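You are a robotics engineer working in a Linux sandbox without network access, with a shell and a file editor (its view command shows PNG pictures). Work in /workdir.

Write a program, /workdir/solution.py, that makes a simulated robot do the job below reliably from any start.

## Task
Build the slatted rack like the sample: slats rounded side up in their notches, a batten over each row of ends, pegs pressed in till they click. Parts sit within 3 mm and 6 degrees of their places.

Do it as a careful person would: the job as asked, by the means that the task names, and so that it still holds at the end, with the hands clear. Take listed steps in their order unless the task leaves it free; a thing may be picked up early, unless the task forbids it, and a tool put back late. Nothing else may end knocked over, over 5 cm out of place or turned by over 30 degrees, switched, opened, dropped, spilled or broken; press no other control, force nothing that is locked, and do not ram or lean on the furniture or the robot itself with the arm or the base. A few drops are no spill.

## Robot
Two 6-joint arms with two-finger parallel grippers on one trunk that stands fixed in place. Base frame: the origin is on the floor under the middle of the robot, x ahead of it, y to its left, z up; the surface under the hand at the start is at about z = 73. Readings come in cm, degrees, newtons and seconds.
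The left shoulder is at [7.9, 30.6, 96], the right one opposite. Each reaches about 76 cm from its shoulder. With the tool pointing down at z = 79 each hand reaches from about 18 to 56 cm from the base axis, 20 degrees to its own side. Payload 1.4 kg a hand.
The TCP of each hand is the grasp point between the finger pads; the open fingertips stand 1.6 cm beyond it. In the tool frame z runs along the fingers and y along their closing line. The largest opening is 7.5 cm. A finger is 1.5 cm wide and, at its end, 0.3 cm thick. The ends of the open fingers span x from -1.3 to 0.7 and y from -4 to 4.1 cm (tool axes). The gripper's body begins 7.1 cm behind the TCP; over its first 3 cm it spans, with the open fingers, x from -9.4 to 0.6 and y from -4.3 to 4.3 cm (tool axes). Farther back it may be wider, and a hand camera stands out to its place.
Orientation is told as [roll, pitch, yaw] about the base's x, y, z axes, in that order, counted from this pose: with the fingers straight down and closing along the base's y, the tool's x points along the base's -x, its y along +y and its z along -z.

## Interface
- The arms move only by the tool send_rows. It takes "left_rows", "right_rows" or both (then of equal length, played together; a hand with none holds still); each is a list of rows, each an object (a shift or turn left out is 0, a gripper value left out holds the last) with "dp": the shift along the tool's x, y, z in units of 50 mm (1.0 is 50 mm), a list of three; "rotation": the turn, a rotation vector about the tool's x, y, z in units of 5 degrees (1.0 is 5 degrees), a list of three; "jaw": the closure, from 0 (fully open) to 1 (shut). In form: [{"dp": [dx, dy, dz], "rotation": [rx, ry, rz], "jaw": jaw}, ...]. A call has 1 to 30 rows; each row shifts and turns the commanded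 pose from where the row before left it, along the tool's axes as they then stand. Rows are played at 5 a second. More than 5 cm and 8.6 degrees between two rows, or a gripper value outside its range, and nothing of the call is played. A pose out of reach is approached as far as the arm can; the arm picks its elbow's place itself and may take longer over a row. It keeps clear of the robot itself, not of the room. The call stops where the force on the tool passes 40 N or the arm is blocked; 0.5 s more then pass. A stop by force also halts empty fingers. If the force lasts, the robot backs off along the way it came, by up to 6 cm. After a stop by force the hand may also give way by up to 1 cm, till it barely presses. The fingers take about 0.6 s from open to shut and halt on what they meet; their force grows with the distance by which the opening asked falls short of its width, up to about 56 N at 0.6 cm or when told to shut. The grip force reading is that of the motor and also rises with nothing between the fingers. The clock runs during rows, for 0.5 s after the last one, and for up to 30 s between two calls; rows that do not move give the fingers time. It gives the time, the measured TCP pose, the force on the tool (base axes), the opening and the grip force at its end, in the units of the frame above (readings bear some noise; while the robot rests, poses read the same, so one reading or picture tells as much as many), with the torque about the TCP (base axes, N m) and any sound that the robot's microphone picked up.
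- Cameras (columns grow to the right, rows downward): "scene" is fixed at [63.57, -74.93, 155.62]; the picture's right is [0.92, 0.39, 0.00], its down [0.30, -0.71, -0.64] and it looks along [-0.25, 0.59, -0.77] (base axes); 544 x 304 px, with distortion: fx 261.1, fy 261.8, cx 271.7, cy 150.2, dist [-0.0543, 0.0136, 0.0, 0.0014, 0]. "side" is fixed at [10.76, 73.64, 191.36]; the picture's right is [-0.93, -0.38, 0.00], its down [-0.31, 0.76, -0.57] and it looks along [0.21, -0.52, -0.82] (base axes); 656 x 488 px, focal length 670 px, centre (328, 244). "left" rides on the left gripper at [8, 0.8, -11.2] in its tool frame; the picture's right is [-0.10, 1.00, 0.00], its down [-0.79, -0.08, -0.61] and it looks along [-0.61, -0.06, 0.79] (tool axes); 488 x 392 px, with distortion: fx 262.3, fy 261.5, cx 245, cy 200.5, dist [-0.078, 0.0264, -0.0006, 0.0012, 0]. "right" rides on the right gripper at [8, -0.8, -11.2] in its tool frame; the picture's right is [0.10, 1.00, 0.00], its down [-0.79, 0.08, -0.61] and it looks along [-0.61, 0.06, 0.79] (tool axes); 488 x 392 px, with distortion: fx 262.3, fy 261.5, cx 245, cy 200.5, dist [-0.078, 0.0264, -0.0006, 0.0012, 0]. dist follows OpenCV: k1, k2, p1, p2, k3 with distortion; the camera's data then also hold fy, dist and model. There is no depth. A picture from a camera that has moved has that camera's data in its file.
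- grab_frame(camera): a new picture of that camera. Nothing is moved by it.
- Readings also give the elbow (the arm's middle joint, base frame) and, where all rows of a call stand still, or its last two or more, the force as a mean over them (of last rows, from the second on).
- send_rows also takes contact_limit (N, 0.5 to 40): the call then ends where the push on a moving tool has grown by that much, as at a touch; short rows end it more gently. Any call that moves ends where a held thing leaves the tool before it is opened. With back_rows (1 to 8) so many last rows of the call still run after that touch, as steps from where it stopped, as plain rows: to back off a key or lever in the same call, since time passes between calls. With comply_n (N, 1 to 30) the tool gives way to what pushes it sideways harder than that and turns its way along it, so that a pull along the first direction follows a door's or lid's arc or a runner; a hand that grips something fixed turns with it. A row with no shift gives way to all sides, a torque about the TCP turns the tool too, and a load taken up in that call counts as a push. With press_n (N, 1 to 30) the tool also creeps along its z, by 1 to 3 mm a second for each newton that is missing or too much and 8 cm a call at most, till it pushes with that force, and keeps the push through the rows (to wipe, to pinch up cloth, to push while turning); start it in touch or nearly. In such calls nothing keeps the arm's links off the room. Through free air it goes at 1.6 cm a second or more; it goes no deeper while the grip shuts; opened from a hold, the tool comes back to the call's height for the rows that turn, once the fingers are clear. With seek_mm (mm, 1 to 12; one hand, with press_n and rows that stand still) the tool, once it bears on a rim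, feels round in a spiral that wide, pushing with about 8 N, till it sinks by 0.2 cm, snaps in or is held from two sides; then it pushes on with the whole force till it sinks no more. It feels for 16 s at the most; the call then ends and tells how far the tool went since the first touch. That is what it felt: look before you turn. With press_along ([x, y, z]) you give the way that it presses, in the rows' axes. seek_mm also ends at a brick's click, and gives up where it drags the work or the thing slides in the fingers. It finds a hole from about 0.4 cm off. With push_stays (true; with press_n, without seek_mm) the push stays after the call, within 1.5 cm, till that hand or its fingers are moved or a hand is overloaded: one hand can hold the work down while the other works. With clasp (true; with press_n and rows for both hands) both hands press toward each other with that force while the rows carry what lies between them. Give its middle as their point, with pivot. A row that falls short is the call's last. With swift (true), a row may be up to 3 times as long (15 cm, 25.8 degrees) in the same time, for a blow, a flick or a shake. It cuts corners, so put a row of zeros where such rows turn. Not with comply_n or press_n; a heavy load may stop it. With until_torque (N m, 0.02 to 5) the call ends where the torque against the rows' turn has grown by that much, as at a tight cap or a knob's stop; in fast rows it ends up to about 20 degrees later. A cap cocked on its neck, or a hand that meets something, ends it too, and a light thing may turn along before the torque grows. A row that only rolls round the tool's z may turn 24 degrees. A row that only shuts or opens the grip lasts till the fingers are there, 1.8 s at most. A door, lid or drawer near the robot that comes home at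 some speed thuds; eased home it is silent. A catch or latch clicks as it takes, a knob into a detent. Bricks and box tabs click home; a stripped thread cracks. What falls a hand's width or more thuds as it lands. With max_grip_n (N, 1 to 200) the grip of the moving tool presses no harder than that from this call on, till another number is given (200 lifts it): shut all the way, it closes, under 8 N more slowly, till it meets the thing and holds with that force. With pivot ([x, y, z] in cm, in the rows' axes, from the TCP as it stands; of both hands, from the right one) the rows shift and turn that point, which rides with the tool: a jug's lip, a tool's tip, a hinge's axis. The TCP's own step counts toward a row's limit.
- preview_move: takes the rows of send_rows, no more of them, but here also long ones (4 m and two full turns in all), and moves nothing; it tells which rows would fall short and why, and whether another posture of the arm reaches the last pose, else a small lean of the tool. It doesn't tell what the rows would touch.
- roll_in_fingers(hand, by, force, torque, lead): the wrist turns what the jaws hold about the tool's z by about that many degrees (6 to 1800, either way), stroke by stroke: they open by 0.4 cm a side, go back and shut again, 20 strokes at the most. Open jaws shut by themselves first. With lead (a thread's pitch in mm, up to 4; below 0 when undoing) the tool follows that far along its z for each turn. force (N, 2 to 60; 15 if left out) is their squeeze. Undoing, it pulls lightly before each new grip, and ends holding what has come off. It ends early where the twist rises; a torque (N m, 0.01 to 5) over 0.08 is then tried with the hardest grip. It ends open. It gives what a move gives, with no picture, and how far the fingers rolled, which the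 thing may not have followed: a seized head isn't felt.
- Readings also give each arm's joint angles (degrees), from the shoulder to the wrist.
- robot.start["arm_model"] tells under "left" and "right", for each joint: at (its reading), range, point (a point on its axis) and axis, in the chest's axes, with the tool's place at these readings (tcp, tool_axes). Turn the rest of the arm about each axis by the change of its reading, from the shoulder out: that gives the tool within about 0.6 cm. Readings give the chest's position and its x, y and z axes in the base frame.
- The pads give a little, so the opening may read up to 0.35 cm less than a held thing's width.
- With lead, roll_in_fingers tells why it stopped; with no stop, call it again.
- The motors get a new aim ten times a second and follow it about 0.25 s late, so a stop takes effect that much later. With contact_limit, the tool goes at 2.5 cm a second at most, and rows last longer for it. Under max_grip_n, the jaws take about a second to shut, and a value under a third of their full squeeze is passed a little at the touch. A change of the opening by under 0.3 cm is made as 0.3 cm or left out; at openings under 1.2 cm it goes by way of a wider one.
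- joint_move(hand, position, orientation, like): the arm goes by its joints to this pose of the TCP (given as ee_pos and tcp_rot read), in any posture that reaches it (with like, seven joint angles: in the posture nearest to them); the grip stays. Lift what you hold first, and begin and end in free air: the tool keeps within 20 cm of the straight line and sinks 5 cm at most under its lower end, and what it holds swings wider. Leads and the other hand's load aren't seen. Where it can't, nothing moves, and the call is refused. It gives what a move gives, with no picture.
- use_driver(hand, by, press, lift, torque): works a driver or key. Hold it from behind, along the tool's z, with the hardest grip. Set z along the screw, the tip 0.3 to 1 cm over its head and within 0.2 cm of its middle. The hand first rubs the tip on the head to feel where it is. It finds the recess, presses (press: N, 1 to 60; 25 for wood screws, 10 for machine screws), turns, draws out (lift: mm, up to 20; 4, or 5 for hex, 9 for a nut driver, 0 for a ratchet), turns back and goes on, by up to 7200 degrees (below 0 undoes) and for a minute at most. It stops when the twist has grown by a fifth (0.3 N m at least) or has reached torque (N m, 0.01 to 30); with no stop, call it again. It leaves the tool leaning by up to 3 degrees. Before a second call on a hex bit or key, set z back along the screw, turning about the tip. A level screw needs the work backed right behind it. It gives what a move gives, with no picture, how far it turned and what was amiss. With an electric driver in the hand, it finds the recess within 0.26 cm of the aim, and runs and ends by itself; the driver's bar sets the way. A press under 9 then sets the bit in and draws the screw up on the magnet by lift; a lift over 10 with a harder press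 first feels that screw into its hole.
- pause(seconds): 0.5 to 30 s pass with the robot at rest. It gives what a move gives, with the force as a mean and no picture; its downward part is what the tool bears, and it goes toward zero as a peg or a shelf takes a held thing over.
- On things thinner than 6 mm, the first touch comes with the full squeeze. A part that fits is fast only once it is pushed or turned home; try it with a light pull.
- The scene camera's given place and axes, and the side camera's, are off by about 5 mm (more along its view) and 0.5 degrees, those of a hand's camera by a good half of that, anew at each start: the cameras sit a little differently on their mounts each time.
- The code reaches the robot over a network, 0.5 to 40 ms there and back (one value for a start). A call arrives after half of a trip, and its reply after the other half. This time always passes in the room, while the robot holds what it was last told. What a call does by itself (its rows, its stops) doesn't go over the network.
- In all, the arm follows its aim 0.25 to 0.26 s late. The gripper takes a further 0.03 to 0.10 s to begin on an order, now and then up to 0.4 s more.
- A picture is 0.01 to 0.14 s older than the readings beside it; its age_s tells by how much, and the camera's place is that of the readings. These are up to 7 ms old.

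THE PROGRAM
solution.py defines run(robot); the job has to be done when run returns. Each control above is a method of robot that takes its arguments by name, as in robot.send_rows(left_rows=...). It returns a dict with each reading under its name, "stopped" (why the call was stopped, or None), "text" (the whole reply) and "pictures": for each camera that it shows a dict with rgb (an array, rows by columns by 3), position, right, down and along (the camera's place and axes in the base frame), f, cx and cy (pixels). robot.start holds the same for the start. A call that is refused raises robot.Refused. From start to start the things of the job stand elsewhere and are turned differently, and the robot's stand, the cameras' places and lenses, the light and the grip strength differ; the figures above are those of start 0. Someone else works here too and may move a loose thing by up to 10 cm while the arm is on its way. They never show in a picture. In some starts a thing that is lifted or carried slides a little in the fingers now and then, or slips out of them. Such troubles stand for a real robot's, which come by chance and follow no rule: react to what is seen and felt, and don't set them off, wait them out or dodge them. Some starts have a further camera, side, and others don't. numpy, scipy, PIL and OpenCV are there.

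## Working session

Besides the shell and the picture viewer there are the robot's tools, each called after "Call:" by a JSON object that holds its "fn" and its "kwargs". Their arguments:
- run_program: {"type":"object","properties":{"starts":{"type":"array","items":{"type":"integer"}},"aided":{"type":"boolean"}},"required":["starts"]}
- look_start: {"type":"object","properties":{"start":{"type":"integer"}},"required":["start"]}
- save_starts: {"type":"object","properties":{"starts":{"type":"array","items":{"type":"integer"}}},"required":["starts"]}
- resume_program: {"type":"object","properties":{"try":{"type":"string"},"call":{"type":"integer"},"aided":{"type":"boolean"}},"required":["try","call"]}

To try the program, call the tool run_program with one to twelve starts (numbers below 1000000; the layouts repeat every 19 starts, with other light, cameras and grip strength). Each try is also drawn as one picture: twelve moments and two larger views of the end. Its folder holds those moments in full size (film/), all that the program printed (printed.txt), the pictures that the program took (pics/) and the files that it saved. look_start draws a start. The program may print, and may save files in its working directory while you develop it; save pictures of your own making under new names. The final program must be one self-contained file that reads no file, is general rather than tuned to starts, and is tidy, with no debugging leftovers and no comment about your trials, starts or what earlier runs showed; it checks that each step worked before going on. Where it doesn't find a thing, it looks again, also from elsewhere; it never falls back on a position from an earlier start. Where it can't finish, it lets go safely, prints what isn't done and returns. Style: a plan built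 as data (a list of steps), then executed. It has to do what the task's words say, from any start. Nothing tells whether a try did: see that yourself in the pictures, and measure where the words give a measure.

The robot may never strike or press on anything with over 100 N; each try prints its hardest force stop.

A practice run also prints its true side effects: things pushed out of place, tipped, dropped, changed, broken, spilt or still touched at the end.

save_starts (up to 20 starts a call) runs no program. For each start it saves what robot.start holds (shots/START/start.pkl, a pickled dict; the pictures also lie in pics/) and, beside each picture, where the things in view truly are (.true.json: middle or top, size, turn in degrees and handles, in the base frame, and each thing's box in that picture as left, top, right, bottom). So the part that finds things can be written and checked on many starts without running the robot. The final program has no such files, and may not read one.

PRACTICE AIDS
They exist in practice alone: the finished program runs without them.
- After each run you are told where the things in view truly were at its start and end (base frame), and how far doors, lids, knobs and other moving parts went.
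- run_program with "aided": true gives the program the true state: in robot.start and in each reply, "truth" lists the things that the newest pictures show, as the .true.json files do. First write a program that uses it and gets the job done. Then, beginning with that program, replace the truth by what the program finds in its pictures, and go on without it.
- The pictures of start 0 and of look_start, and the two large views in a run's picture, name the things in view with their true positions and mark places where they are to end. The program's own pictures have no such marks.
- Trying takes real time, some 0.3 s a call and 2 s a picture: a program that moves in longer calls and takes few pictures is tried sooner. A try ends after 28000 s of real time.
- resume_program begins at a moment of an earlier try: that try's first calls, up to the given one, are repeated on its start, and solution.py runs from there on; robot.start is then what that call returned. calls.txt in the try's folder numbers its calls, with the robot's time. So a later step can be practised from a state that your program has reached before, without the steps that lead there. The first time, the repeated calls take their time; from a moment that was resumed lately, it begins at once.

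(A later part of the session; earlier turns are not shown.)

```bash
cd /workdir && cat src/e_bench.py
```

```text
# ---------------------------------------------------------------- the bench

class Place:
    """Where a part belongs, in the frame's axes."""

    def __init__(self, name, kind, where, rests_on=()):
        self.name, self.kind, self.pose, self.rests_on = name, kind, where, rests_on


SLAT_PLACES = [Place(f"slat {i + 1} from the right", kind, shift(0, y, NOTCH_FLOOR))
               for i, (kind, y) in enumerate(zip(PATTERN, NOTCH_Y))]
ROWS, SIDES = {"far": HOLE_X, "near": -HOLE_X}, {"right": -HOLE_Y, "left": HOLE_Y}
BATTEN_PLACES = [Place(f"{row} batten", "batten", shift(x, 0, FRAME_TOP) @ turn("z", 90), SLAT_PLACES)
                 for row, x in ROWS.items()]
PEG_PLACES = [Place(f"{row} {side} peg", "peg",
                    shift(x, y, FRAME_TOP + BATTEN_TOP + PEG_HEAD) @ turn("y", 90), [batten])
              for batten, (row, x) in zip(BATTEN_PLACES, ROWS.items()) for side, y in SIDES.items()]
PLACES = SLAT_PLACES + BATTEN_PLACES + PEG_PLACES
RACK = Place("rack", "frame", np.eye(4))

TABLE_GUESS, WORK_AREA, CHART_CELL, CLUTTER_HEIGHT = 73.0, ((12, 85), (-70, 70)), 0.5, 4.0
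FRAME_BARS = [((x, -17.6, 0), (x + 2.8, 17.6, FRAME_TOP)) for x in (-10, 7.2)]
FRAME_BARS += [((-10, y, 0), (10, y + 2.55, FRAME_TOP)) for y in (-17.6, 15.05)]
SAMPLE = [((x, -21, 0), (35, 21, top)) for x, top in ((11.5, 7), (15, 13), (19, 25))]


def skin(low, high, gap=1.6):
    """Points all over the faces of a box."""
    points = box(*(np.linspace(a, b, int((b - a) / gap) + 2) for a, b in zip(low, high)))
    return points[(np.isclose(points, low) | np.isclose(points, high)).any(1)]


HAND_BODY = np.vstack([skin((-9.4, -4.4, -13), (0.6, 4.4, -7)), skin((-9, -3.5, -27), (0, 3.5, -13), 4),
                       skin((7, -2.2, -13.1), (9.8, 2.2, -10.3)), skin((1, -1, -13), (6, 1, -11))])
ONE_FINGER = Shape(finger_solids(0, FINGER)[:len(FINGER) - 1], (1, 1, 1), gap=0.6)


def finger_points(opening):
    points = np.vstack([ONE_FINGER.points, ONE_FINGER.corners]) + (0, opening / 2, 0)
    return np.vstack([points, points * (1, -1, 1)])


def cells(points):
    """The indices of these points in the charts of the work area."""
    low, high = np.transpose(WORK_AREA)
    return tuple(((points[:, :2].clip(low, high - 1) - low) / CHART_CELL).round().astype(int).T)


class Room:
    """The obstacles on the bench as they stand now, but for those that are meant to be touched.

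    A lane of some length may be kept free for drawing the rack nearer.
    """

    def __init__(self, bench, without=(), lane=0):
        boxes = [(bench.frame.pose, *bounds) for bounds in FRAME_BARS if bench.frame not in without]
        boxes += [(bench.site, *bounds) for bounds in SAMPLE]
        boxes += [(bench.frame.pose, (-11 - lane, -18.6, 0), (0, 18.6, 5))] * (lane > 0)
        boxes += [(thing.pose, thing.shape.corners.min(0), thing.shape.corners.max(0))
                  for thing in bench.things(without) if thing.kind != "frame"]
        poses, lows, highs = map(np.array, zip(*boxes))
        self.inverses = np.array([inverse(where) for where in poses])
        self.middles, self.halves = (highs + lows)[:, None] / 2, (highs - lows)[:, None] / 2
        self.table, self.clutter = bench.table, bench.clutter

    def solid_gap(self, points):
        """How far the nearest of these points is from a known thing."""
        local = points @ self.inverses[:, :3, :3].transpose(0, 2, 1) + self.inverses[:, None, :3, 3]
        return outside(abs(local - self.middles) - self.halves)

    def thing_gap(self, thing):
        return self.solid_gap(apply(thing.pose, thing.shape.points[::4]))

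    def clutter_gap(self, points):
        """How far the nearest of these points is from what may be some other thing."""
        over = points[:, 2] - self.table - CLUTTER_HEIGHT
        return np.maximum(self.clutter[cells(points)], over).min()

    def gap(self, tool, opening, load=None):
        """The clearance of a hand with what it holds."""
        points = [HAND_BODY, finger_points(opening)]
        if load:
            points.append(apply(load.pose, load.shape.points[::4]))
        points = apply(tool, np.vstack(points))
        return min(self.solid_gap(points), self.clutter_gap(points), points[:, 2].min() - self.table)


class Bench:
    """All that is known of the work: the frame, the parts built into it and the loose ones."""

    def __init__(self, robot):
        self.arms = [Arm(robot, "right"), Arm(robot, "left")]
        self.frame, self.built, self.loose, self.clicked = None, {}, [], set()
        self.table, self.site, self.outline = TABLE_GUESS, None, None
        self.clutter = np.full(floor_grid(WORK_AREA, CHART_CELL, 0).shape[:2], np.inf)
        self.mirages, self.tries, self.laid_out = [], collections.Counter(), set()

    def things(self, without=()):
        built = [Thing(place.kind, self.frame.pose @ where)
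                 for place, where in self.built.items() if place not in without]
        return [thing for thing in (self.frame, *built, *self.loose) if thing and thing not in without]

    def level_frame(self):
        """Forgets the tilt that the frame seemed to have from the last hand pose."""
        self.frame.pose = self.lying("frame", *self.frame.centre[:2], heading(self.frame.pose)).pose

    def lying(self, kind, x, y, yaw):
        """A thing of this kind as it would lie on the table."""
        rest = shift(z=0.96) @ turn("y", 6) if kind == "peg" else np.eye(4)
        return Thing(kind, shift(x, y, self.table) @ turn("z", yaw) @ rest)

    def resting(self, kind, x, y, yaw, without=()):
        """A thing of this kind as it would lie on, or lean against, the known things."""
        (low, high), eye = SHAPES[kind].bounds[0], np.array([x, y, self.table + 1000])
        under = box(np.linspace(low[0], high[0], 40) * 0.97, (low[1] / 2, high[1] / 2), [-1000])
        tops = 1000 * (1 - paint(self.things(without), eye, apply(turn("z", yaw), under))[0])
        slopes = np.linspace(-0.3, 0.3, 61) * (kind != "peg")
        lifts = (tops.clip(0) - slopes[:, None] * under[:, 0]).max(1)
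        best = (lifts + 0.5 * abs(slopes)).argmin()
        tilt = turn("y", -np.degrees(np.arctan(slopes[best])))
        where = shift(z=lifts[best]) @ self.lying(kind, x, y, yaw).pose @ tilt
        return Thing(kind, where, astray=lifts[best] > 0.3 or self.is_in_frame(where[:3, 3]))

    def overstep(self, points):
        """How far the outermost of these points is beyond where the parts lay at first."""
        return (points[:, :2] @ self.outline[:, :2].T + self.outline[:, 2]).max()

    def is_in_frame(self, point):
        return (abs(apply(inverse(self.frame.pose), point)[:2]) < FRAME_HALF).all()


# ---------------------------------------------------------------- getting about

MARGIN = 1.5


def route(room, arm, start, end, opening, detours=5):
    """Joint angles that lead from start to end, with detours over whatever is in the way."""
    def gap(q):
        return min(room.gap(arm.errors.tool(q), opening, arm.load), arm.base_gap(q, opening))

    path = np.linspace(start, end, 3 + int(abs(end - start).max() / 0.04))
    gaps = np.array([gap(q) for q in path])
    if gaps.min() > min(MARGIN, gaps[0], gaps[-1]) - 0.3:
        return [end]
    tool = arm.errors.tool(path[gaps.argmin()])
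    inward = np.r_[arm.chain.points[0, :2] - tool[:2, 3], 0]
    lengths = (2, 4, 6, 9, 12, 16, 20) if detours else ()
    for length, share in itertools.product(lengths, (0, 0.5, 1, -1)):
        via = arm.joints_for(shift(*length * (share * inward / norm(inward) + (0, 0, 1))) @ tool)
        if via is not None and gap(via) > MARGIN + 1:
            return (route(room, arm, start, via, opening, detours - 1)
                    + route(room, arm, via, end, opening, detours - 1))
    raise Setback(f"no free way for the {arm.side} arm")


def go(bench, arm, target, opening=None):
    """Takes an arm to a pose in free air. High up, it renews the command, which drifts in time."""
    goal = arm.joints_for(target)
    if goal is None:
        raise Setback(f"the {arm.side} arm does not reach")
    way = route(Room(bench), arm, arm.q, goal, max(arm.opening, opening or 0))
    arm.reach(way, EASY if arm.load else BRISK, opening)
    if target[2, 3] > bench.table + 14:
        arm.go_by_joints(arm.chain.forward(arm.aim))


def travel(bench, arm, target, opening=None):
    """Takes an arm to a pose in free air, after parking the other one."""
    for other in bench.arms:
        if other is not arm and norm(other.tool[:3, 3] - other.parking[:3, 3]) > 8:
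            go(bench, other, other.parking)
    go(bench, arm, target, opening)


# ---------------------------------------------------------------- taking stock

LOOKOUTS = [[((27, 42, 95), 10, 3), ((42, 46, 97), 10, 12), ((54, 33, 96), 0, 28),
             ((40, 14, 97), -10, 12), ((27, 13, 95), -10, 3)],
            [((25, 52, 96), 35, 8), ((52, 50, 96), -10, 28), ((40, 30, 100), 0, 15),
             ((36, 2, 98), -30, 15), ((24, 22, 94), -25, 0)]]
GAUGING = [((-12, 8, 13), 0, 15), ((-10, 14, 10), -25, 45), ((-8, 16, 13), -70, 15),
           ((-9, 20, 16), -35, 8)]
FIT_FLOOR = np.r_[[0.03] * 3, np.radians([0.12] * 3)]
SURE = 0.72


def sided(arm, position, yaw, lean):
    """A pose that is given for the left hand, mirrored for the right one."""
    return hand_pose(np.multiply(position, (1, arm.sign, 1)), yaw * arm.sign, lean)


def look_around(bench, lookouts):
    sights = []
    for arm in bench.arms:
        for lookout in lookouts:
            arm.reach([arm.joints_for(sided(arm, *lookout))], BRISK, opening=0)
            sights.append(arm.look())
        arm.reach([arm.joints_for(arm.parking)], BRISK)
    return sights


def weigh(sight, seen, floor):
    """A sighting for the calibration: the thing's pose in camera axes and the weights of it."""
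    spread = np.linalg.inv(seen.certainty + 1e-6 * np.eye(6)) + np.diag(floor ** 2)
    return sight, seen.kind, inverse(sight.pose) @ seen.pose, np.linalg.cholesky(np.linalg.inv(spread)).T


def calibrate(bench, sightings):
    """Finds the errors of the arms, and the frame's pose, with which all sightings agree."""
    start = shift(*bench.frame.centre[:2], TABLE_GUESS) @ turn("z", heading(bench.frame.pose))

    def unpack(x):
        values = Errors.USUAL + x[4:].reshape(2, -1) * Errors.DOUBT
        return dict(zip(bench.arms, values)), start @ twist([*x[:3], 0, 0, x[3]])

    def misfit(x):
        values, frame = unpack(x)
        parts = [x[2:3], x[4:]]
        for sight, kind, seen, weights in sightings:
            errors, own = sight.arm.errors, values[sight.arm]
            thing = inverse(errors.tool(sight.q, sight.drive, own)) @ frame if kind == "frame" else np.eye(4)
            parts.append(weights @ untwist(inverse(errors.mount(own) @ seen) @ thing))
        return np.concatenate(parts)

    guess = [(arm.errors.values - Errors.USUAL) / Errors.DOUBT for arm in bench.arms]
    best = least_squares(misfit, np.r_[np.zeros(4), np.ravel(guess)], loss="soft_l1", f_scale=2.5, max_nfev=15)
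    values, bench.frame.pose = unpack(best.x)
    bench.table = bench.frame.centre[2]
    for arm in bench.arms:
        arm.errors.values = values[arm]


def held_things(sight):
    load = sight.arm.load
    return [Thing(load.kind, sight.tool @ load.pose)] if load else []


def fit_frame(bench, sight, guess, doubt, reach, riding=()):
    """Fits the frame from a guess of its pose, together with the parts at the riding places."""
    parts = {place: Thing(place.kind, guess @ where) for place, where in bench.built.items()}
    riders = [parts.pop(place) for place in riding if place in parts]
    others = [*parts.values(), *bench.loose, *held_things(sight)]
    return fit([sight], Thing("frame", guess), others, doubt, reach, riders)


def seek_frame(bench, sight, doubt):
    """The frame as one sight shows it: where it was, or else wherever its colour is."""
    def guesses():
        if bench.frame:
            yield bench.frame.pose
        for lift in (0, -3, 3) if doubt > 0.5 else [0]:
            for x, y, yaw, _ in spot([sight], [likeness(sight, "frame")], "frame", [],
                                     bench.table + 2.5 + lift, ((30, 75), (-30, 30)), 1):
                yield shift(z=lift) @ bench.lying("frame", x, y, yaw).pose

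    fits = (fit_frame(bench, sight, guess, doubt * np.repeat([1, 3], 3), 14 * doubt + 4)
            for guess in guesses())
    return best_of(fits, 0.6) or Thing("frame", np.eye(4))


def find_frame(bench, sights, doubt, least):
    """Looks for the frame in each sight by itself; gives the sights with what they show."""
    found = [(sight, seek_frame(bench, sight, doubt)) for sight in sights]
    found = [(sight, seen) for sight, seen in found if seen.score > least]
    if not found:
        raise Setback("the frame is not to be seen")
    bench.frame = Thing("frame", best_of(seen for _, seen in found).pose)
    return found


def anchored(bench, sights):
    """Finds the frame anew; gives the sights that show it, placed so that they agree on it."""
    found = find_frame(bench, sights, 0.4, 0.25)
    bench.level_frame()
    found = [(sight, seen) for sight, seen in found if norm(seen.centre - bench.frame.centre) < 1]
    for sight, seen in found:
        sight.pose = bench.frame.pose @ inverse(seen.pose) @ sight.pose
    return [sight for sight, _ in found]


def gauge_arms(bench, sights):
    """Calibrates both arms from these sights and from close looks at the frame and the fingers."""
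    sightings = [weigh(sight, seen, FIT_FLOOR) for sight, seen in find_frame(bench, sights, 1, 0.5)]
    calibrate(bench, sightings)
    for arm, near_frame in itertools.product(bench.arms, GAUGING):
        bench.site = bench.frame.pose
        target = shift(*bench.frame.centre) @ sided(arm, *near_frame)
        q = arm.joints_for(target)
        if q is None or arm.slack(q) < 6 or Room(bench).gap(target, FULL_OPENING) < 3:
            continue
        travel(bench, arm, target, FULL_OPENING)
        sight = arm.look()
        frame = seek_frame(bench, sight, 1)
        sight.hidden = sight.cover([])
        tips = fit([sight], Thing("fingertips", sight.tool), [], np.repeat([0.3, 0.4], 3), 14)
        sightings += [weigh(sight, seen, FIT_FLOOR * looseness)
                      for seen, looseness in ((frame, 1), (tips, 2)) if seen.score > 0.5]
        calibrate(bench, sightings)
    for arm in bench.arms:
        if sum(sight.arm is arm and kind == "frame" for sight, kind, *_ in sightings) < 3:
            raise Setback(f"the {arm.side} camera sees too little of the frame")


def best_sights(sights, thing):
    """The two sights that should show a thing best."""
    def merit(sight):
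        corners = apply(inverse(sight.pose) @ thing.pose, thing.shape.corners)
        return sight.shows(corners).mean() ** 3 / norm(corners.mean(0))

    return sorted(sights, key=merit)[-2:]


def best_fit(sights, thing, others, doubt, reach):
    """A thing as it is fitted in the better of its two best sights, if it has its hue there.

    A slat's sides count for something even if an end is lost against a pale background.
    """
    def fitted(sight):
        seen = fit([sight], thing, others, doubt, reach)
        if thing.kind.endswith("slat"):
            seen.score = max(seen.score, seen.share - 0.35)
        seen.score *= min(1, 2 * presence(sight, seen, others))
        return seen

    return best_of(map(fitted, best_sights(sights, thing)))


def lying_doubt(thing, slip):
    """How far a loose thing may be from where it is thought to be."""
    height, roll, tilt = (0.5, 5, 2) if thing.astray else (0.3, 0.7, 0.7)
    return slip, slip, height, roll, 6 if thing.kind == "peg" else tilt, 10 * slip


def likely_poses(bench, place):
    """The poses in which a part that was built in may be found, the likeliest first."""
    poses = [bench.built[place]]
    if place.kind == "peg":
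        return poses + [shift(z=height) @ place.pose for height in (0, 0.6, 1.2, 1.7)]
    if place.kind == "batten":
        poses.append(place.pose)
        for angle, sign, end in itertools.product(np.arange(3.5, 22, 3.5), (1, -1), SIDES.values()):
            poses.append(place.pose @ shift(end) @ turn("z", sign * angle) @ shift(-end))
    return poses


def see_built(bench, sights, place, doubt, reach, least=0.3):
    """Notes how a part lies at its place; tells whether it was seen there."""
    others = bench.things([place]) + held_things(sights[0])
    guesses = (Thing(place.kind, bench.frame.pose @ where) for where in likely_poses(bench, place))
    seen = best_of((best_fit(sights, guess, others, doubt, reach) for guess in guesses), 0.65)
    note("built", name=place.name, score=seen.score)
    if seen.score > least:
        bench.built[place] = inverse(bench.frame.pose) @ seen.pose
    return seen.score > least


CHECKS = {"batten": ((0.4, 0.4, 0.03, 0.1, 0.1, 1.5), 10), "peg": ((0.2, 0.1, 0.1, 1, 1, 1), 7)}
SLAT_CHECK = (0.05, 0.07, 0.1, 1, 0.3, 0.2), 4


def check_built_parts(bench, sights):
    """Strikes off the built-in parts that are free and gone, and notes pegs that stand in holes."""
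    for place in [place for place in SLAT_PLACES + BATTEN_PLACES if place in bench.built]:
        held = any(place in other.rests_on for other in bench.built)
        if not see_built(bench, sights, place, *CHECKS.get(place.kind, SLAT_CHECK)) and not held:
            del bench.built[place]
    for place in PEG_PLACES:
        if place.rests_on[0] in bench.built and place not in bench.clicked:
            least = 0.55 if place in bench.built else 0.68
            bench.built.setdefault(place, place.pose)
            if not see_built(bench, sights, place, *CHECKS["peg"], least):
                del bench.built[place]


def chart_colour(bench, sights):
    """Where the work area shows something coloured that is not a known part."""
    grid = floor_grid(WORK_AREA, CHART_CELL, bench.table + 1.5)
    tints = [norm(hues(sight.image) - TABLE_HUE, axis=2) - 0.45 for sight in sights]
    charts = np.array([chart(*pair, grid, bench.things()) for pair in zip(sights, tints)])
    return ((charts > 0).sum(0) > 2 * (charts < 0).sum(0)).astype(np.uint8)


def chart_clutter(bench, sights):
    """Maps how far each spot of the table is outside of the things that are no parts."""
    coloured = cv2.morphologyEx(chart_colour(bench, sights), cv2.MORPH_OPEN, np.ones((4, 4)))
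    inside, outside = (cv2.distanceTransform(m, cv2.DIST_L2, 3) for m in (coloured, 1 - coloured))
    bench.clutter = (outside - inside) * CHART_CELL


def loose_guesses(bench, sights, kind, most):
    """Where things of a kind seem to lie: on the table and, once work has begun, on the frame."""
    known, maps = bench.things(), [likeness(sight, kind) for sight in sights]
    for *where, likelihood in spot(sights, maps, kind, known, bench.table + 0.8, WORK_AREA, most):
        yield bench.lying(kind, *where), likelihood
    if bench.outline is not None:
        maps = [novelty(sight, kind, known) for sight in sights]
        region = bench.frame.centre[:2, None] + ((-30, 25), (-38, 38))
        for height in bench.table + np.array([2.2, 3.7, 5]):
            for *where, likelihood in spot(sights, maps, kind, [], height, region, most):
                guess = bench.resting(kind, *where)
                if guess.astray and abs(guess.centre[2] + 0.6 - height) < 1.1:
                    yield guess, likelihood


def list_loose_parts(bench, sights):
    """Lists as many things of each kind as are still wanted, scored by how sure they are."""
    crowded = cv2.blur(chart_colour(bench, sights).astype(np.float32), (15, 15))
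    for kind in ("batten", "green slat", "pale slat", "peg"):
        wanted, found = sum(p.kind == kind and p not in bench.built for p in PLACES), []
        for guess, likelihood in loose_guesses(bench, sights, kind, 2 * wanted + 1) if wanted else ():
            behind, aside, _ = apply(inverse(bench.site), guess.centre)
            if crowded[cells(guess.centre[None])] > 0.8 or (behind > 11.5 and abs(aside) < 21):
                continue
            guesses = [guess]
            if kind == "peg" and not guess.astray:
                guesses.append(bench.lying("standing peg", *guess.centre[:2], 0))
            seen = best_of((best_fit(sights, thing, bench.things(), lying_doubt(thing, 1), 7)
                            for thing in guesses), 0.7)
            note("spotted", kind=seen.kind, at=guess.centre, likelihood=likelihood, score=seen.score)
            misled = sum(is_same(old, seen, 2) for old in bench.mirages)
            score, astray = likelihood * (0.5 + seen.score), guess.astray or seen.kind != kind
            if score * 0.75 ** (misled * astray) > 0.4:
                found.append(Thing(seen.kind, seen.pose, score * 0.75 ** misled, astray))
        for thing in sorted(found, key=lambda thing: -thing.score):
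            if wanted and not any(is_same(thing, other, 1.2) for other in bench.loose):
                bench.loose.append(thing)
                wanted -= 1


def is_same(one, other, tolerance):
    apart = apply(inverse(one.pose), other.centre) / (1 if one.kind == "peg" else 3, 1, 1)
    return one.kind == other.kind and norm(apart) < tolerance


def mark_strays(bench):
    """Marks the loose parts that overlap others; a batten squarely on the slats counts as laid."""
    for thing in sorted(bench.loose, key=lambda thing: -thing.centre[0]):
        resting = bench.resting(thing.kind, *thing.centre[:2], heading(thing.pose), [thing])
        if resting.astray and not thing.astray:
            thing.pose, thing.astray = resting.pose, True
        holes = apply(inverse(bench.frame.pose) @ thing.pose, BATTEN_HOLES)
        free = [place for place in BATTEN_PLACES if place not in bench.built]
        if thing.kind == "batten" and all(place in bench.built for place in SLAT_PLACES):
            if (abs(abs(holes) - (0, HOLE_Y, FRAME_TOP)) < (10.5, 2, 0.6)).all():
                bench.loose.remove(thing)
                move_holes(bench, free[0], holes[holes[:, 1].argsort()])


def take_stock(bench):
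    """Looks the table over, from other places too if need be, till all parts are surely found."""
    sights = []
    for lookouts in LOOKOUTS:
        sights += look_around(bench, lookouts)
        bench.loose = []
        if bench.outline is None:
            gauge_arms(bench, sights)
        for sight in sights:
            sight.place()
        check_built_parts(bench, anchored(bench, sights))
        list_loose_parts(bench, sights)
        mark_strays(bench)
        chart_clutter(bench, sights)
        sure = [thing for thing in bench.loose if thing.score > SURE]
        if bench.outline is None:
            corners = np.vstack([apply(t.pose, t.shape.corners) for t in (bench.frame, *sure)])
            bench.outline = ConvexHull(corners[:, :2]).equations
        if len(sure) + len(bench.built) == len(PLACES):
            return
```

```bash
cd /workdir && sed -n 1,470p src/f_steps.py
```

```text
# ---------------------------------------------------------------- taking and putting down

HOVER, SPARE = 4.5, 1.3
SLIDES = 0, -0.7, 0.7, -1.4, 1.4, -2.1, 2.1, -2.8, 2.8
TIPS, FINGER_ENDS = np.array([(0, 0, 1.6), (3, 0, 1.6), (0, 3, 1.6)]), box((-1.1, 0.6), [0], [1.6])
WRIST_AND_TIPS = np.vstack([TIPS, (0, 0, -15)])
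SLAT_EDGES = box((-SLAT_HALF, SLAT_HALF), (-0.5, 0.5), [0])
TIPPING = 54                     # degrees of roll that take a slat off its side


class Grip:
    """A way to take a lying thing: where along it, and how the hand is turned and leant.

    The fingertips go to a height above the thing's origin. A grip that is askew turns the thing.
    """

    def __init__(self, width, along, yaw, lean, height, cost, skew=0):
        self.width, self.pad, self.yaw, self.lean = width, np.array([along, 0, 0]), yaw, lean
        self.height, self.cost, self.skew = height, cost, skew
        self.opening = width + SPARE + abs(skew) / 16

    def tool(self, thing):
        tool = hand_pose((0, 0, 0), heading(thing.pose) + self.yaw + self.skew, self.lean)
        lowest, pad = apply(tool, ONE_FINGER.corners)[:, 2].min(), apply(thing.pose, self.pad)
        tool[:3, 3] = pad - apply(tool, (-0.2, 0, 0.9))
        tool[2, 3] = pad[2] + self.height - lowest
        return tool

    def swung(self, thing, share=1):
        """The thing as the closing fingers turn it."""
        pad = apply(thing.pose, self.pad)
        swing = shift(*pad) @ turn("z", share * self.skew) @ shift(*-pad)
        return Thing(thing.kind, swing @ thing.pose)

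    def load(self, thing, tool=None):
        """The thing in tool axes, once the closing fingers have squared and centred it."""
        held = inverse(self.tool(thing) if tool is None else tool) @ self.swung(thing).pose
        held[1, :3] = held[1, :3].round()
        rotation = squared_up(held[:3, :3])
        return Thing(thing.kind, pose(rotation, (held[0, 3], -rotation[1] @ self.pad, held[2, 3])))


def slat_grips(width, ends):
    """Grips near the end that points to the camera, so that the slat stays in view."""
    return [Grip(width, sign * along, yaw, lean, 0.1, cost + abs(lean - 22) ** 2 / 60 + abs(skew) / 2, skew)
            for sign, yaw in ((-1, 0), (1, 180)) for along, cost, skew in ends
            for lean in (12, 22, 32, 42, 50)]


SLAT_KINDS = ("green slat", "pale slat")
GRIPS = {kind: slat_grips(WIDTH[kind], ((4, 0, 0), (5, 1, 0), (7.5, 5, 0))) for kind in SLAT_KINDS}
GRIPS["batten"] = [Grip(WIDTH["batten"], along, yaw, lean, 0.2, abs(lean - 20) / 10)
                   for along, yaw in ((-10.5, 0), (10.5, 180)) for lean in (10, 20, 30, 40)]
GRIPS["peg"] = [Grip(WIDTH["peg"], -0.45, yaw, lean, -0.85, cost)
                for yaw, lean, cost in ((180, -39, 0), (180, -30, 1), (180, -10, 3), (180, 10, 5),
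                                        (0, -30, 5), (0, -10, 3), (0, 10, 3), (0, 30, 5))]
# Grips that serve only to lay a thing elsewhere.
ROUGH_GRIPS = {kind: slat_grips(WIDTH[kind], ((0, 0, 0), (7.5, 5, 25), (7.5, 5, -25)))
               for kind in SLAT_KINDS}
ROUGH_GRIPS["batten"] = [Grip(WIDTH["batten"], along, yaw, lean, 0.2, 5)
                         for along in (-5, 0, 5) for yaw in (0, 180) for lean in (0, 20, 40)]
ROUGH_GRIPS["peg"] = [Grip(WIDTH["peg"], -0.45, 180, 30, -0.85, 5)]
ROUGH_GRIPS["peg"] += [Grip(PEG_HEAD + PEG_TIP, (PEG_TIP - PEG_HEAD) / 2, yaw, lean, -0.7, 18)
                       for yaw in (90, 270) for lean in (-10, 10, 25, 38)]
ROUGH_GRIPS["peg"] += [Grip(2 * PEG_SHANK, 2.1, yaw, lean, -0.65, 21)
                       for yaw, lean in ((0, -30), (0, -10), (0, 10), (180, 30))]


def above(where, height=HOVER):
    return shift(z=height) @ where


def cheapest(options):
    """The option with the least cost (its first entry), or None if none is possible."""
    return min((o for o in options if o and o[0] < np.inf), key=lambda o: o[0], default=None)


def strain(arm, room, tool, opening, fine=False):
    """How awkward a pose is for an arm, the more so if it failed there; infinite if impossible.

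    Fine work wants a well bent elbow.
    """
    q = arm.joints_for(tool)
    if q is None:
        return np.inf
    body, fingers = apply(tool, HAND_BODY), apply(tool, finger_points(opening))
    body_gap = min(room.solid_gap(body), body[:, 2].min() - room.table)
    finger_gap = room.solid_gap(fingers)
    if body_gap < 0.4 or finger_gap < 0.05 or (hovering := arm.joints_for(above(tool))) is None:
        return np.inf
    base_gap = min(arm.base_gap(q, opening), arm.base_gap(hovering, opening))
    if base_gap < 0.3:
        return np.inf
    cramp = max(0, 9 - min(arm.slack(q), arm.slack(hovering) + 2)) ** 2 / 5
    cramp += fine * max(0, 65 - np.degrees(q[2])) ** 2 / 25
    tightness = 3 * max(0, 1 - body_gap) + 8 * max(0, 0.4 - finger_gap) + 5 * max(0, 2 - base_gap)
    clutter = 8 * np.clip(0.4 - room.clutter_gap(np.vstack([body, fingers])), 0, 2.5)
    apart = [norm(apply(tool - old, WRIST_AND_TIPS), axis=1).max() for old in arm.tried]
    failures = 6 * np.exp(-(np.array(apart) / 3) ** 2).sum()
    return cramp + tightness + clutter + failures


def takes(room, thing, ways):
    """Those of the ways (cost, arm, grip) in which a thing can be taken, with their whole cost."""
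    for cost, arm, grip in ways:
        cost += strain(arm, room, grip.tool(thing), grip.opening)
        if grip.skew and cost < np.inf:
            cost += 30 * any(room.thing_gap(grip.swung(thing, s)) < 1 for s in (0.4, 0.8, 1.2))
        if cost < np.inf:
            yield cost, arm, grip


def see_loose(bench, arm, thing, slip):
    """Looks at a loose thing and notes where it lies; gives the sight and what it shows."""
    sight, others = arm.look(), bench.things([thing])
    poses = [thing.pose @ shift(slide) for slide in ((0, 1.2, -1.2) if slip > 0.3 else [0])]
    if thing.astray:
        poses.append(bench.lying(thing.kind, *thing.centre[:2], heading(thing.pose)).pose)
    kinds = [thing.kind] + ["edgewise slat"] * (thing.kind == "green slat")
    doubt, reach = lying_doubt(thing, slip), 20 if slip > 0.3 else 7
    seen = best_of((best_fit([sight], Thing(kind, where), others, doubt, reach)
                    for kind in kinds for where in poses), 0.7)
    if seen.score < (0.25 if thing.kind == "peg" else 0.35):
        bench.mirages.append(thing)
        raise Setback(f"the {thing.kind} is not where it was")
    thing.pose = seen.pose
    return sight, seen


def slat_roll(looks):
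    """By how many degrees a slat is rolled off its flat side: only its rounded one has rings."""
    right, middle, left = np.max([ring_marks(*look) for look in looks], axis=0)
    note("rings", marks=np.array([right, middle, left]))
    if middle > 0.09:
        return 0
    return 180 if max(left, right) < 0.09 else 90 if right > left else -90


def look_from_aside(bench, arm, peg, grip):
    """A sight of a peg from across its axis, if the arm gets there."""
    def vantage(yaw, lean):
        return hand_pose(peg.centre + (0, 0, 5.5), heading(peg.pose) + yaw, lean)

    room, grip_yaw = Room(bench), np.radians(grip.yaw)
    best = cheapest((strain(arm, room, vantage(yaw, lean), grip.opening) + abs(lean - 25) / 8
                     + 6 * abs(np.cos(np.radians(yaw))) - np.cos(np.radians(yaw) - grip_yaw), yaw, lean)
                    for yaw in (50, 70, 90, 110, 130, -50, -70, -90, -110, -130) for lean in (10, 25))
    if best:
        travel(bench, arm, vantage(*best[1:]), grip.opening)
        return [arm.look()]
    return []


def tilt_of(peg):
    return -np.degrees(np.arcsin(peg.pose[2, 0]))


def peg_rest(bench, peg, asides):
    """The tilt of a peg as seen from aside: on its head alone, on its tip too, or over an edge."""
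    guesses = (Thing("peg", peg.pose @ turn("y", rest - tilt_of(peg))) for rest in PEG_RESTS)
    fits = [fit(asides, guess, bench.things([peg]), (0.4, 0.4, 0.4, 0.7, 6, 0.7), 10)
            for guess in guesses if asides]
    seen = best_of([Thing("peg", peg.pose, 0.3), *fits])
    note("rest", top=tilt_of(peg), aside=[(round(tilt_of(f), 1), round(f.score, 2)) for f in fits], at=peg.centre)
    tilt = 1.15 * tilt_of(seen)
    return tilt if tilt > PEG_RESTS[1] + 5 else min(PEG_RESTS, key=lambda rest: abs(rest - tilt))


def rest_peg(peg, tilt, sight, floor):
    """Corrects what one sight tells badly, a peg's tilt and distance, by how it rests on a floor."""
    height = floor - apply(turn("y", tilt), peg.shape.solids[0])[:, 2].min()
    ray = peg.centre - sight.pose[:3, 3]
    lifted = shift(*ray / ray[2] * (height - peg.centre[2])) @ peg.pose
    peg.pose = lifted @ turn("y", tilt - tilt_of(peg))


def shuts_on(arm, load, width, excess=0.25, gently=False):
    """Shuts the fingers on a load; opens them again unless they meet something of its width."""
    opening, arm.load = arm.opening, load
    if gently:
        arm.grip(0, max_grip_n=3)
    arm.grip(0, max_grip_n=200)
    if not -0.5 < arm.opening - width < excess:
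        arm.load = None
        arm.grip(opening)
    return arm.load is not None


def take(bench, arm, thing, grip):
    """Lifts a loose thing; gives its roll. A slat that has some is held by its upper half."""
    is_peg = thing.kind == "peg"
    arm.tried.append(grip.tool(thing))
    asides = look_from_aside(bench, arm, thing, grip) if is_peg else []
    travel(bench, arm, above(grip.tool(thing)), grip.opening)
    looks = [see_loose(bench, arm, thing, 0.7)]
    if Room(bench, [thing]).solid_gap(apply(grip.tool(thing), HAND_BODY)) < 0.1:
        raise Setback(f"the hand has no room at the {thing.kind}")
    arm.move([above(grip.tool(thing), 2.4)], EASY)
    looks.append(see_loose(bench, arm, thing, 0.3))
    tool, roll = grip.tool(thing), slat_roll(looks) if thing.kind in SLAT_KINDS else 0
    arm.settle(above(tool, 0.5), TIPS, 0.2)
    arm.move([above(tool, -0.7 if is_peg else -0.4 if thing.astray or roll else 0)], touching=True)
    if arm.upthrust > (6 if roll else 10):
        arm.push(TIPS[0], 4)
    if is_peg and not thing.astray:
        floor = apply(arm.tool, FINGER_ENDS)[:, 2].min()
        rest_peg(thing, peg_rest(bench, thing, asides), looks[1][0], floor)
    if roll:
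        arm.move([above(arm.tool, (SLAT_TOP if roll == 180 else grip.width) / 2)])
    widths = (SLAT_TOP, grip.width) if roll else (grip.width, 0.25)
    if not shuts_on(arm, grip.load(thing, arm.tool), *widths, gently=grip.skew):
        raise Setback(f"the fingers missed the {thing.kind}")
    bench.loose.remove(thing)
    arm.load = grip.load(thing, arm.tool)
    arm.move([above(tool, 1), above(tool)], 0.3, touching=thing.astray)
    return roll


def pick(bench, arm, thing, grip):
    """Takes a loose thing. A slat that is found off its flat side is rolled over instead."""
    for rolls in range(6):
        roll = take(bench, arm, thing, grip)
        if not roll:
            break
        thing = roll_over(bench, arm, roll)
    if roll or rolls:
        raise Setback(f"a {thing.kind} lay off its flat side")
    see_load(bench, arm, arm.look(), settled=False)


def see_load(bench, arm, sight, settled=True):
    """Notes how the load lies in the fingers, seeking along it if it seems to have slid.

    Tells whether it was seen, as far as it should be in view.
    """
    def slid_by(length):
        guess = Thing(held.kind, held.pose @ shift(length))
        slid = fit([sight], guess, others, (0.3, 0.1, 0.05, 0.5, 0.15, 0.5), 10)
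        slid.score *= 0.75 if length else 1
        return slid

    held, others = Thing(arm.load.kind, sight.tool @ arm.load.pose), bench.things()
    seen = fit([sight], held, others, (0.1, 0.03, 0.1, 0.3, 0.5, 0.1), 4) if settled else held
    if settled and seen.certainty is None:
        return True
    if seen.score < 0.6:
        slid = best_of(map(slid_by, SLIDES), 0.6)
        seen = slid if slid.score > seen.score + 0.1 else seen
    if held.kind == "peg":
        camera = sight.pose[:3, 3]
        ray = seen.centre - camera
        seen.pose[:3, 3] = camera + ray * norm(held.centre - camera) / norm(ray)
    if seen.score > 0.2:
        arm.load.pose = inverse(sight.tool) @ seen.pose
    return seen.score > 0.2


def open_up(arm, spare=SPARE):
    arm.load = None
    arm.grip(arm.opening + 0.1 + spare)


def lift_off(arm):
    arm.move([above(arm.tool, 1.8), above(arm.tool)], 0.3, touching=True)


def laying(bench, load, spot):
    """The tool's pose when it lays its load down as the thing at a spot lies."""
    tool = spot.pose @ inverse(load.pose)
    points = apply(tool, np.vstack([apply(load.pose, load.shape.corners), FINGER_ENDS]))
    return above(tool, bench.table - points[:, 2].min())


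def put_down(bench, arm, tool):
    """Lays the load on the table, and lets go of it even if it meets the table early."""
    travel(bench, arm, above(tool))
    try:
        arm.move([above(tool, 0.6)], 0.3, touching=True)
        arm.move([above(tool, -0.1)], touching=True)
        bench.loose.append(Thing(arm.load.kind, arm.tool @ arm.load.pose, 1.0))
    finally:
        open_up(arm)
    lift_off(arm)


def free_spots(bench, room, kind, near, gaps=(2, 0.7)):
    """A thing of this kind laid in turn at each free spot, the roomy and near ones first."""
    spots = floor_grid(WORK_AREA, 4, 1).reshape(-1, 3)
    spots = spots[(spots @ bench.outline.T).max(1) < -3, :2]
    spots = spots[norm(spots - near[:2], axis=1).argsort()]
    for gap, (x, y), yaw in itertools.product(gaps, spots, range(0, 360, 30)):
        thing = bench.lying(kind, x, y, yaw)
        points = apply(thing.pose, thing.shape.points[::4])
        if bench.overstep(points) < 0 and not bench.is_in_frame(thing.centre):
            if min(room.thing_gap(thing), room.clutter_gap(points)) > gap:
                yield thing


def lay_aside(bench, arm):
    """Puts what an arm holds on a free spot of the table nearby, flat if the hand can do that."""
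    room, options = Room(bench), []
    for flat in free_spots(bench, room, arm.load.kind, arm.tool[:3, 3]):
        aslant = Thing(flat.kind, hand_pose(flat.centre, heading(flat.pose), 15) @ arm.load.pose)
        for cost, spot in ((20, aslant), (0, flat)):
            tool = laying(bench, arm.load, spot)
            options.append((cost + strain(arm, room, tool, arm.opening + SPARE, fine=True), tool))
        if options[-1][0] < 5:
            break
    best = cheapest(options)
    if not best:
        raise Setback(f"there is no room to put the {arm.load.kind} down")
    put_down(bench, arm, best[1])


def roll_over(bench, arm, roll):
    """Stands a slat on an edge, with the hand rolled so that it tips over as the grip eases.

    Gives the slat as it should then lie.
    """
    def release(spot):
        tool = spot.pose @ turn("x", -np.sign(roll) * TIPPING) @ inverse(arm.load.pose)
        lowest = min(apply(tool, edges)[:, 2].min(), apply(tool, HAND_BODY)[:, 2].min() - 0.6)
        return above(tool, bench.table - lowest)

    room, opening, options = Room(bench), arm.opening + SPARE, []
    edges = apply(arm.load.pose, SLAT_EDGES * (1, arm.opening, 1))
    for spot in free_spots(bench, room, arm.load.kind, arm.tool[:3, 3]):
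        tools = (release(spot) @ shift(z=-back) for back in (0, 3))
        options.append((max(strain(arm, room, tool, opening) for tool in tools), spot))
        if options[-1][0] < 6:
            break
    best = cheapest(options)
    if not best:
        raise Setback(f"there is no room to roll the {arm.load.kind} over")
    spot, tool = best[1], release(best[1])
    travel(bench, arm, above(tool))
    arm.move([above(tool, 0.6)], 0.3, touching=True)
    arm.move([above(tool, -0.4)], touching=True)
    arm.grip(0, max_grip_n=2)
    open_up(arm)
    arm.move([tool @ shift(z=-3)], touching=True)
    lift_off(arm)
    bench.loose.append(Thing(spot.kind, spot.pose @ shift(y=np.sign(roll)), 1.0))
    return bench.loose[-1]


def any_ways(bench, room, thing):
    """The ways (cost, arm, grip) to take a thing only to lay it elsewhere, the cheapest first."""
    ways = [(grip.cost / 3, arm, grip) for arm in bench.arms
            for grip in GRIPS[thing.kind] + ROUGH_GRIPS[thing.kind]]
    return sorted(takes(room, thing, ways), key=lambda way: way[0])


def topple(bench, peg):
    """Pushes over a peg that stands on its head, with the side of the shut fingers."""
    def stroke(yaw, side):
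        return [hand_pose(peg.centre + (0, 0, 4.4), yaw, 15) @ shift(y=side * y) for y in (-2, 3)]

    def cost(arm, yaw, side):
        start, end = stroke(yaw, side)
        landing = (peg.centre + end[:3, 3] - start[:3, 3] + (0, 0, 1))[None]
        space = min(room.solid_gap(landing), room.clutter_gap(landing), -bench.overstep(landing), 6)
        return strain(arm, room, start, 0) + strain(arm, room, end, 0) - space

    room = Room(bench, [peg])
    ways = itertools.product(bench.arms, range(-90, 91, 30), (1, -1))
    best = cheapest((cost(*way), *way) for way in ways)
    if best:
        _, arm, yaw, side = best
        travel(bench, arm, above(stroke(yaw, side)[0]), 0)
        see_loose(bench, arm, peg, 0.7)
        start, end = stroke(yaw, side)
        arm.move([start, end, above(end)], 0.3, touching=True)
        raise Setback("a peg stood on its head")


def put_right(bench, _):
    """Takes the topmost of the parts that are astray and lays it on the table."""
    thing = max((thing for thing in bench.loose if thing.astray), key=lambda t: t.centre[2])
    if thing.kind == "standing peg":
        topple(bench, thing)
    else:
        for _, arm, grip in any_ways(bench, Room(bench, [thing]), thing):
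            note("stray", kind=thing.kind, at=thing.centre, yaw=grip.yaw, lean=grip.lean)
            pick(bench, arm, thing, grip)
            return lay_aside(bench, arm)
    bench.mirages.append(thing)
    raise Setback(f"a {thing.kind} lies where the fingers cannot take it")


def handier_spot(bench, thing, wanted, lane):
    """The cheapest way (cost, arm, grip, thing, spot) to lay a thing where a wanted way takes it.

    The next best spot is one where the wanted arm can take it somehow, to lay it anew.
    """
    room, later = Room(bench, [thing]), Room(bench, [thing], lane)
    ways, options = any_ways(bench, room, thing)[:6], []
    somehow = [(wanted[0][0] + 25, wanted[0][1], grip) for grip in GRIPS[thing.kind]]
    front = apply(bench.frame.pose, (-FRAME_HALF[0] - 5, 0, 0))
    for spot in itertools.islice(free_spots(bench, room, thing.kind, front, [2]), 900 * bool(ways)):
        then = cheapest(takes(later, spot, wanted)) if later.thing_gap(spot) > 1.9 else None
        extras = [option[0] - ways[0][0] - wanted[0][0] for option in options]
        if not then and min(extras, default=np.inf) > 28:
            then = cheapest(takes(room, spot, somehow))
        first = then and cheapest(
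            (cost + strain(arm, room, laying(bench, grip.load(thing), spot), grip.opening), arm, grip)
            for cost, arm, grip in ways)
        if first:
            options.append((first[0] + then[0], *first[1:], thing, spot))
        if sum(extra < 10 for extra in extras) > 8:
            break
    return cheapest(options)


def best_seat(bench, arm, room, seats, load):
    """The seat (of the pairs of cost and pose) to which an arm best brings a load."""
    def effort(seat):
        tool = bench.frame.pose @ seat @ inverse(load.pose)
        return strain(arm, room, tool, WIDTH[load.kind], fine=load.kind == "peg")

    return cheapest((cost + effort(seat), seat) for cost, seat in seats)


def seating_ways(bench, kind, seats):
    """The ways (cost, arm, grip) to bring a part to a seat, however it rests; the cheapest first."""
    room, rests = Room(bench, bench.loose), PEG_RESTS if kind == "peg" else [0]
    ways = []
    for arm, grip in itertools.product(bench.arms, GRIPS[kind]):
        loads = (grip.load(Thing(kind, turn("y", rest))) for rest in rests)
        options = [best_seat(bench, arm, room, seats, load) for load in loads]
        if all(options):
            ways.append((grip.cost + max(cost for cost, _ in options), arm, grip))
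    return sorted(ways, key=lambda way: way[0])


def make_handy(bench, parts, wanted, lane=0):
    """The best way (arm, grip, thing) to take one of these parts; it is laid anew if that pays."""
    def direct_ways(rank, thing):
        room = Room(bench, [thing], lane)
        if not lane or room.thing_gap(thing) > 1.2:
            for cost, arm, grip in takes(room, thing, wanted):
                yield cost + 2 * rank + 20 * (thing.score < SURE), arm, grip, thing

    for relays in range(4):
        way, relay = cheapest(way for part in enumerate(parts) for way in direct_ways(*part)), None
        if wanted and (not way or way[0] > wanted[0][0] + 10 + 10 * relays):
            relay = cheapest(handier_spot(bench, thing, wanted[:5], lane) for thing in parts[-2:])
        if way and not (relay and relay[0] + 8 < way[0]):
            note("fetch", side=way[1].side, cost=way[0], least=wanted[0][0], along=way[2].pad[0], yaw=way[2].yaw, lean=way[2].lean, at=way[3].centre, lane=lane)
            return way[1:]
        if not relay:
            break
        _, arm, grip, thing, spot = relay
        note("relay", side=arm.side, cost=relay[0], direct=way and way[0], yaw=grip.yaw, lean=grip.lean, skew=grip.skew, at=thing.centre, to=spot.centre, heading=heading(spot.pose))
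        pick(bench, arm, thing, grip)
        put_down(bench, arm, laying(bench, arm.load, spot))
        parts = [bench.loose[-1]]
    raise Setback("no part can be brought to its place")


def loose_parts(bench, kind):
    """The loose parts of a kind, from right to left."""
    return sorted((thing for thing in bench.loose if thing.kind == kind), key=lambda t: t.centre[1])


def fetch(bench, kind, seats):
    """Takes a part so that one of the seats is in reach; gives the arm and the seat."""
    arm, grip, thing = make_handy(bench, loose_parts(bench, kind), seating_ways(bench, kind, seats))
    pick(bench, arm, thing, grip)
    seat = best_seat(bench, arm, Room(bench), seats, arm.load)
```

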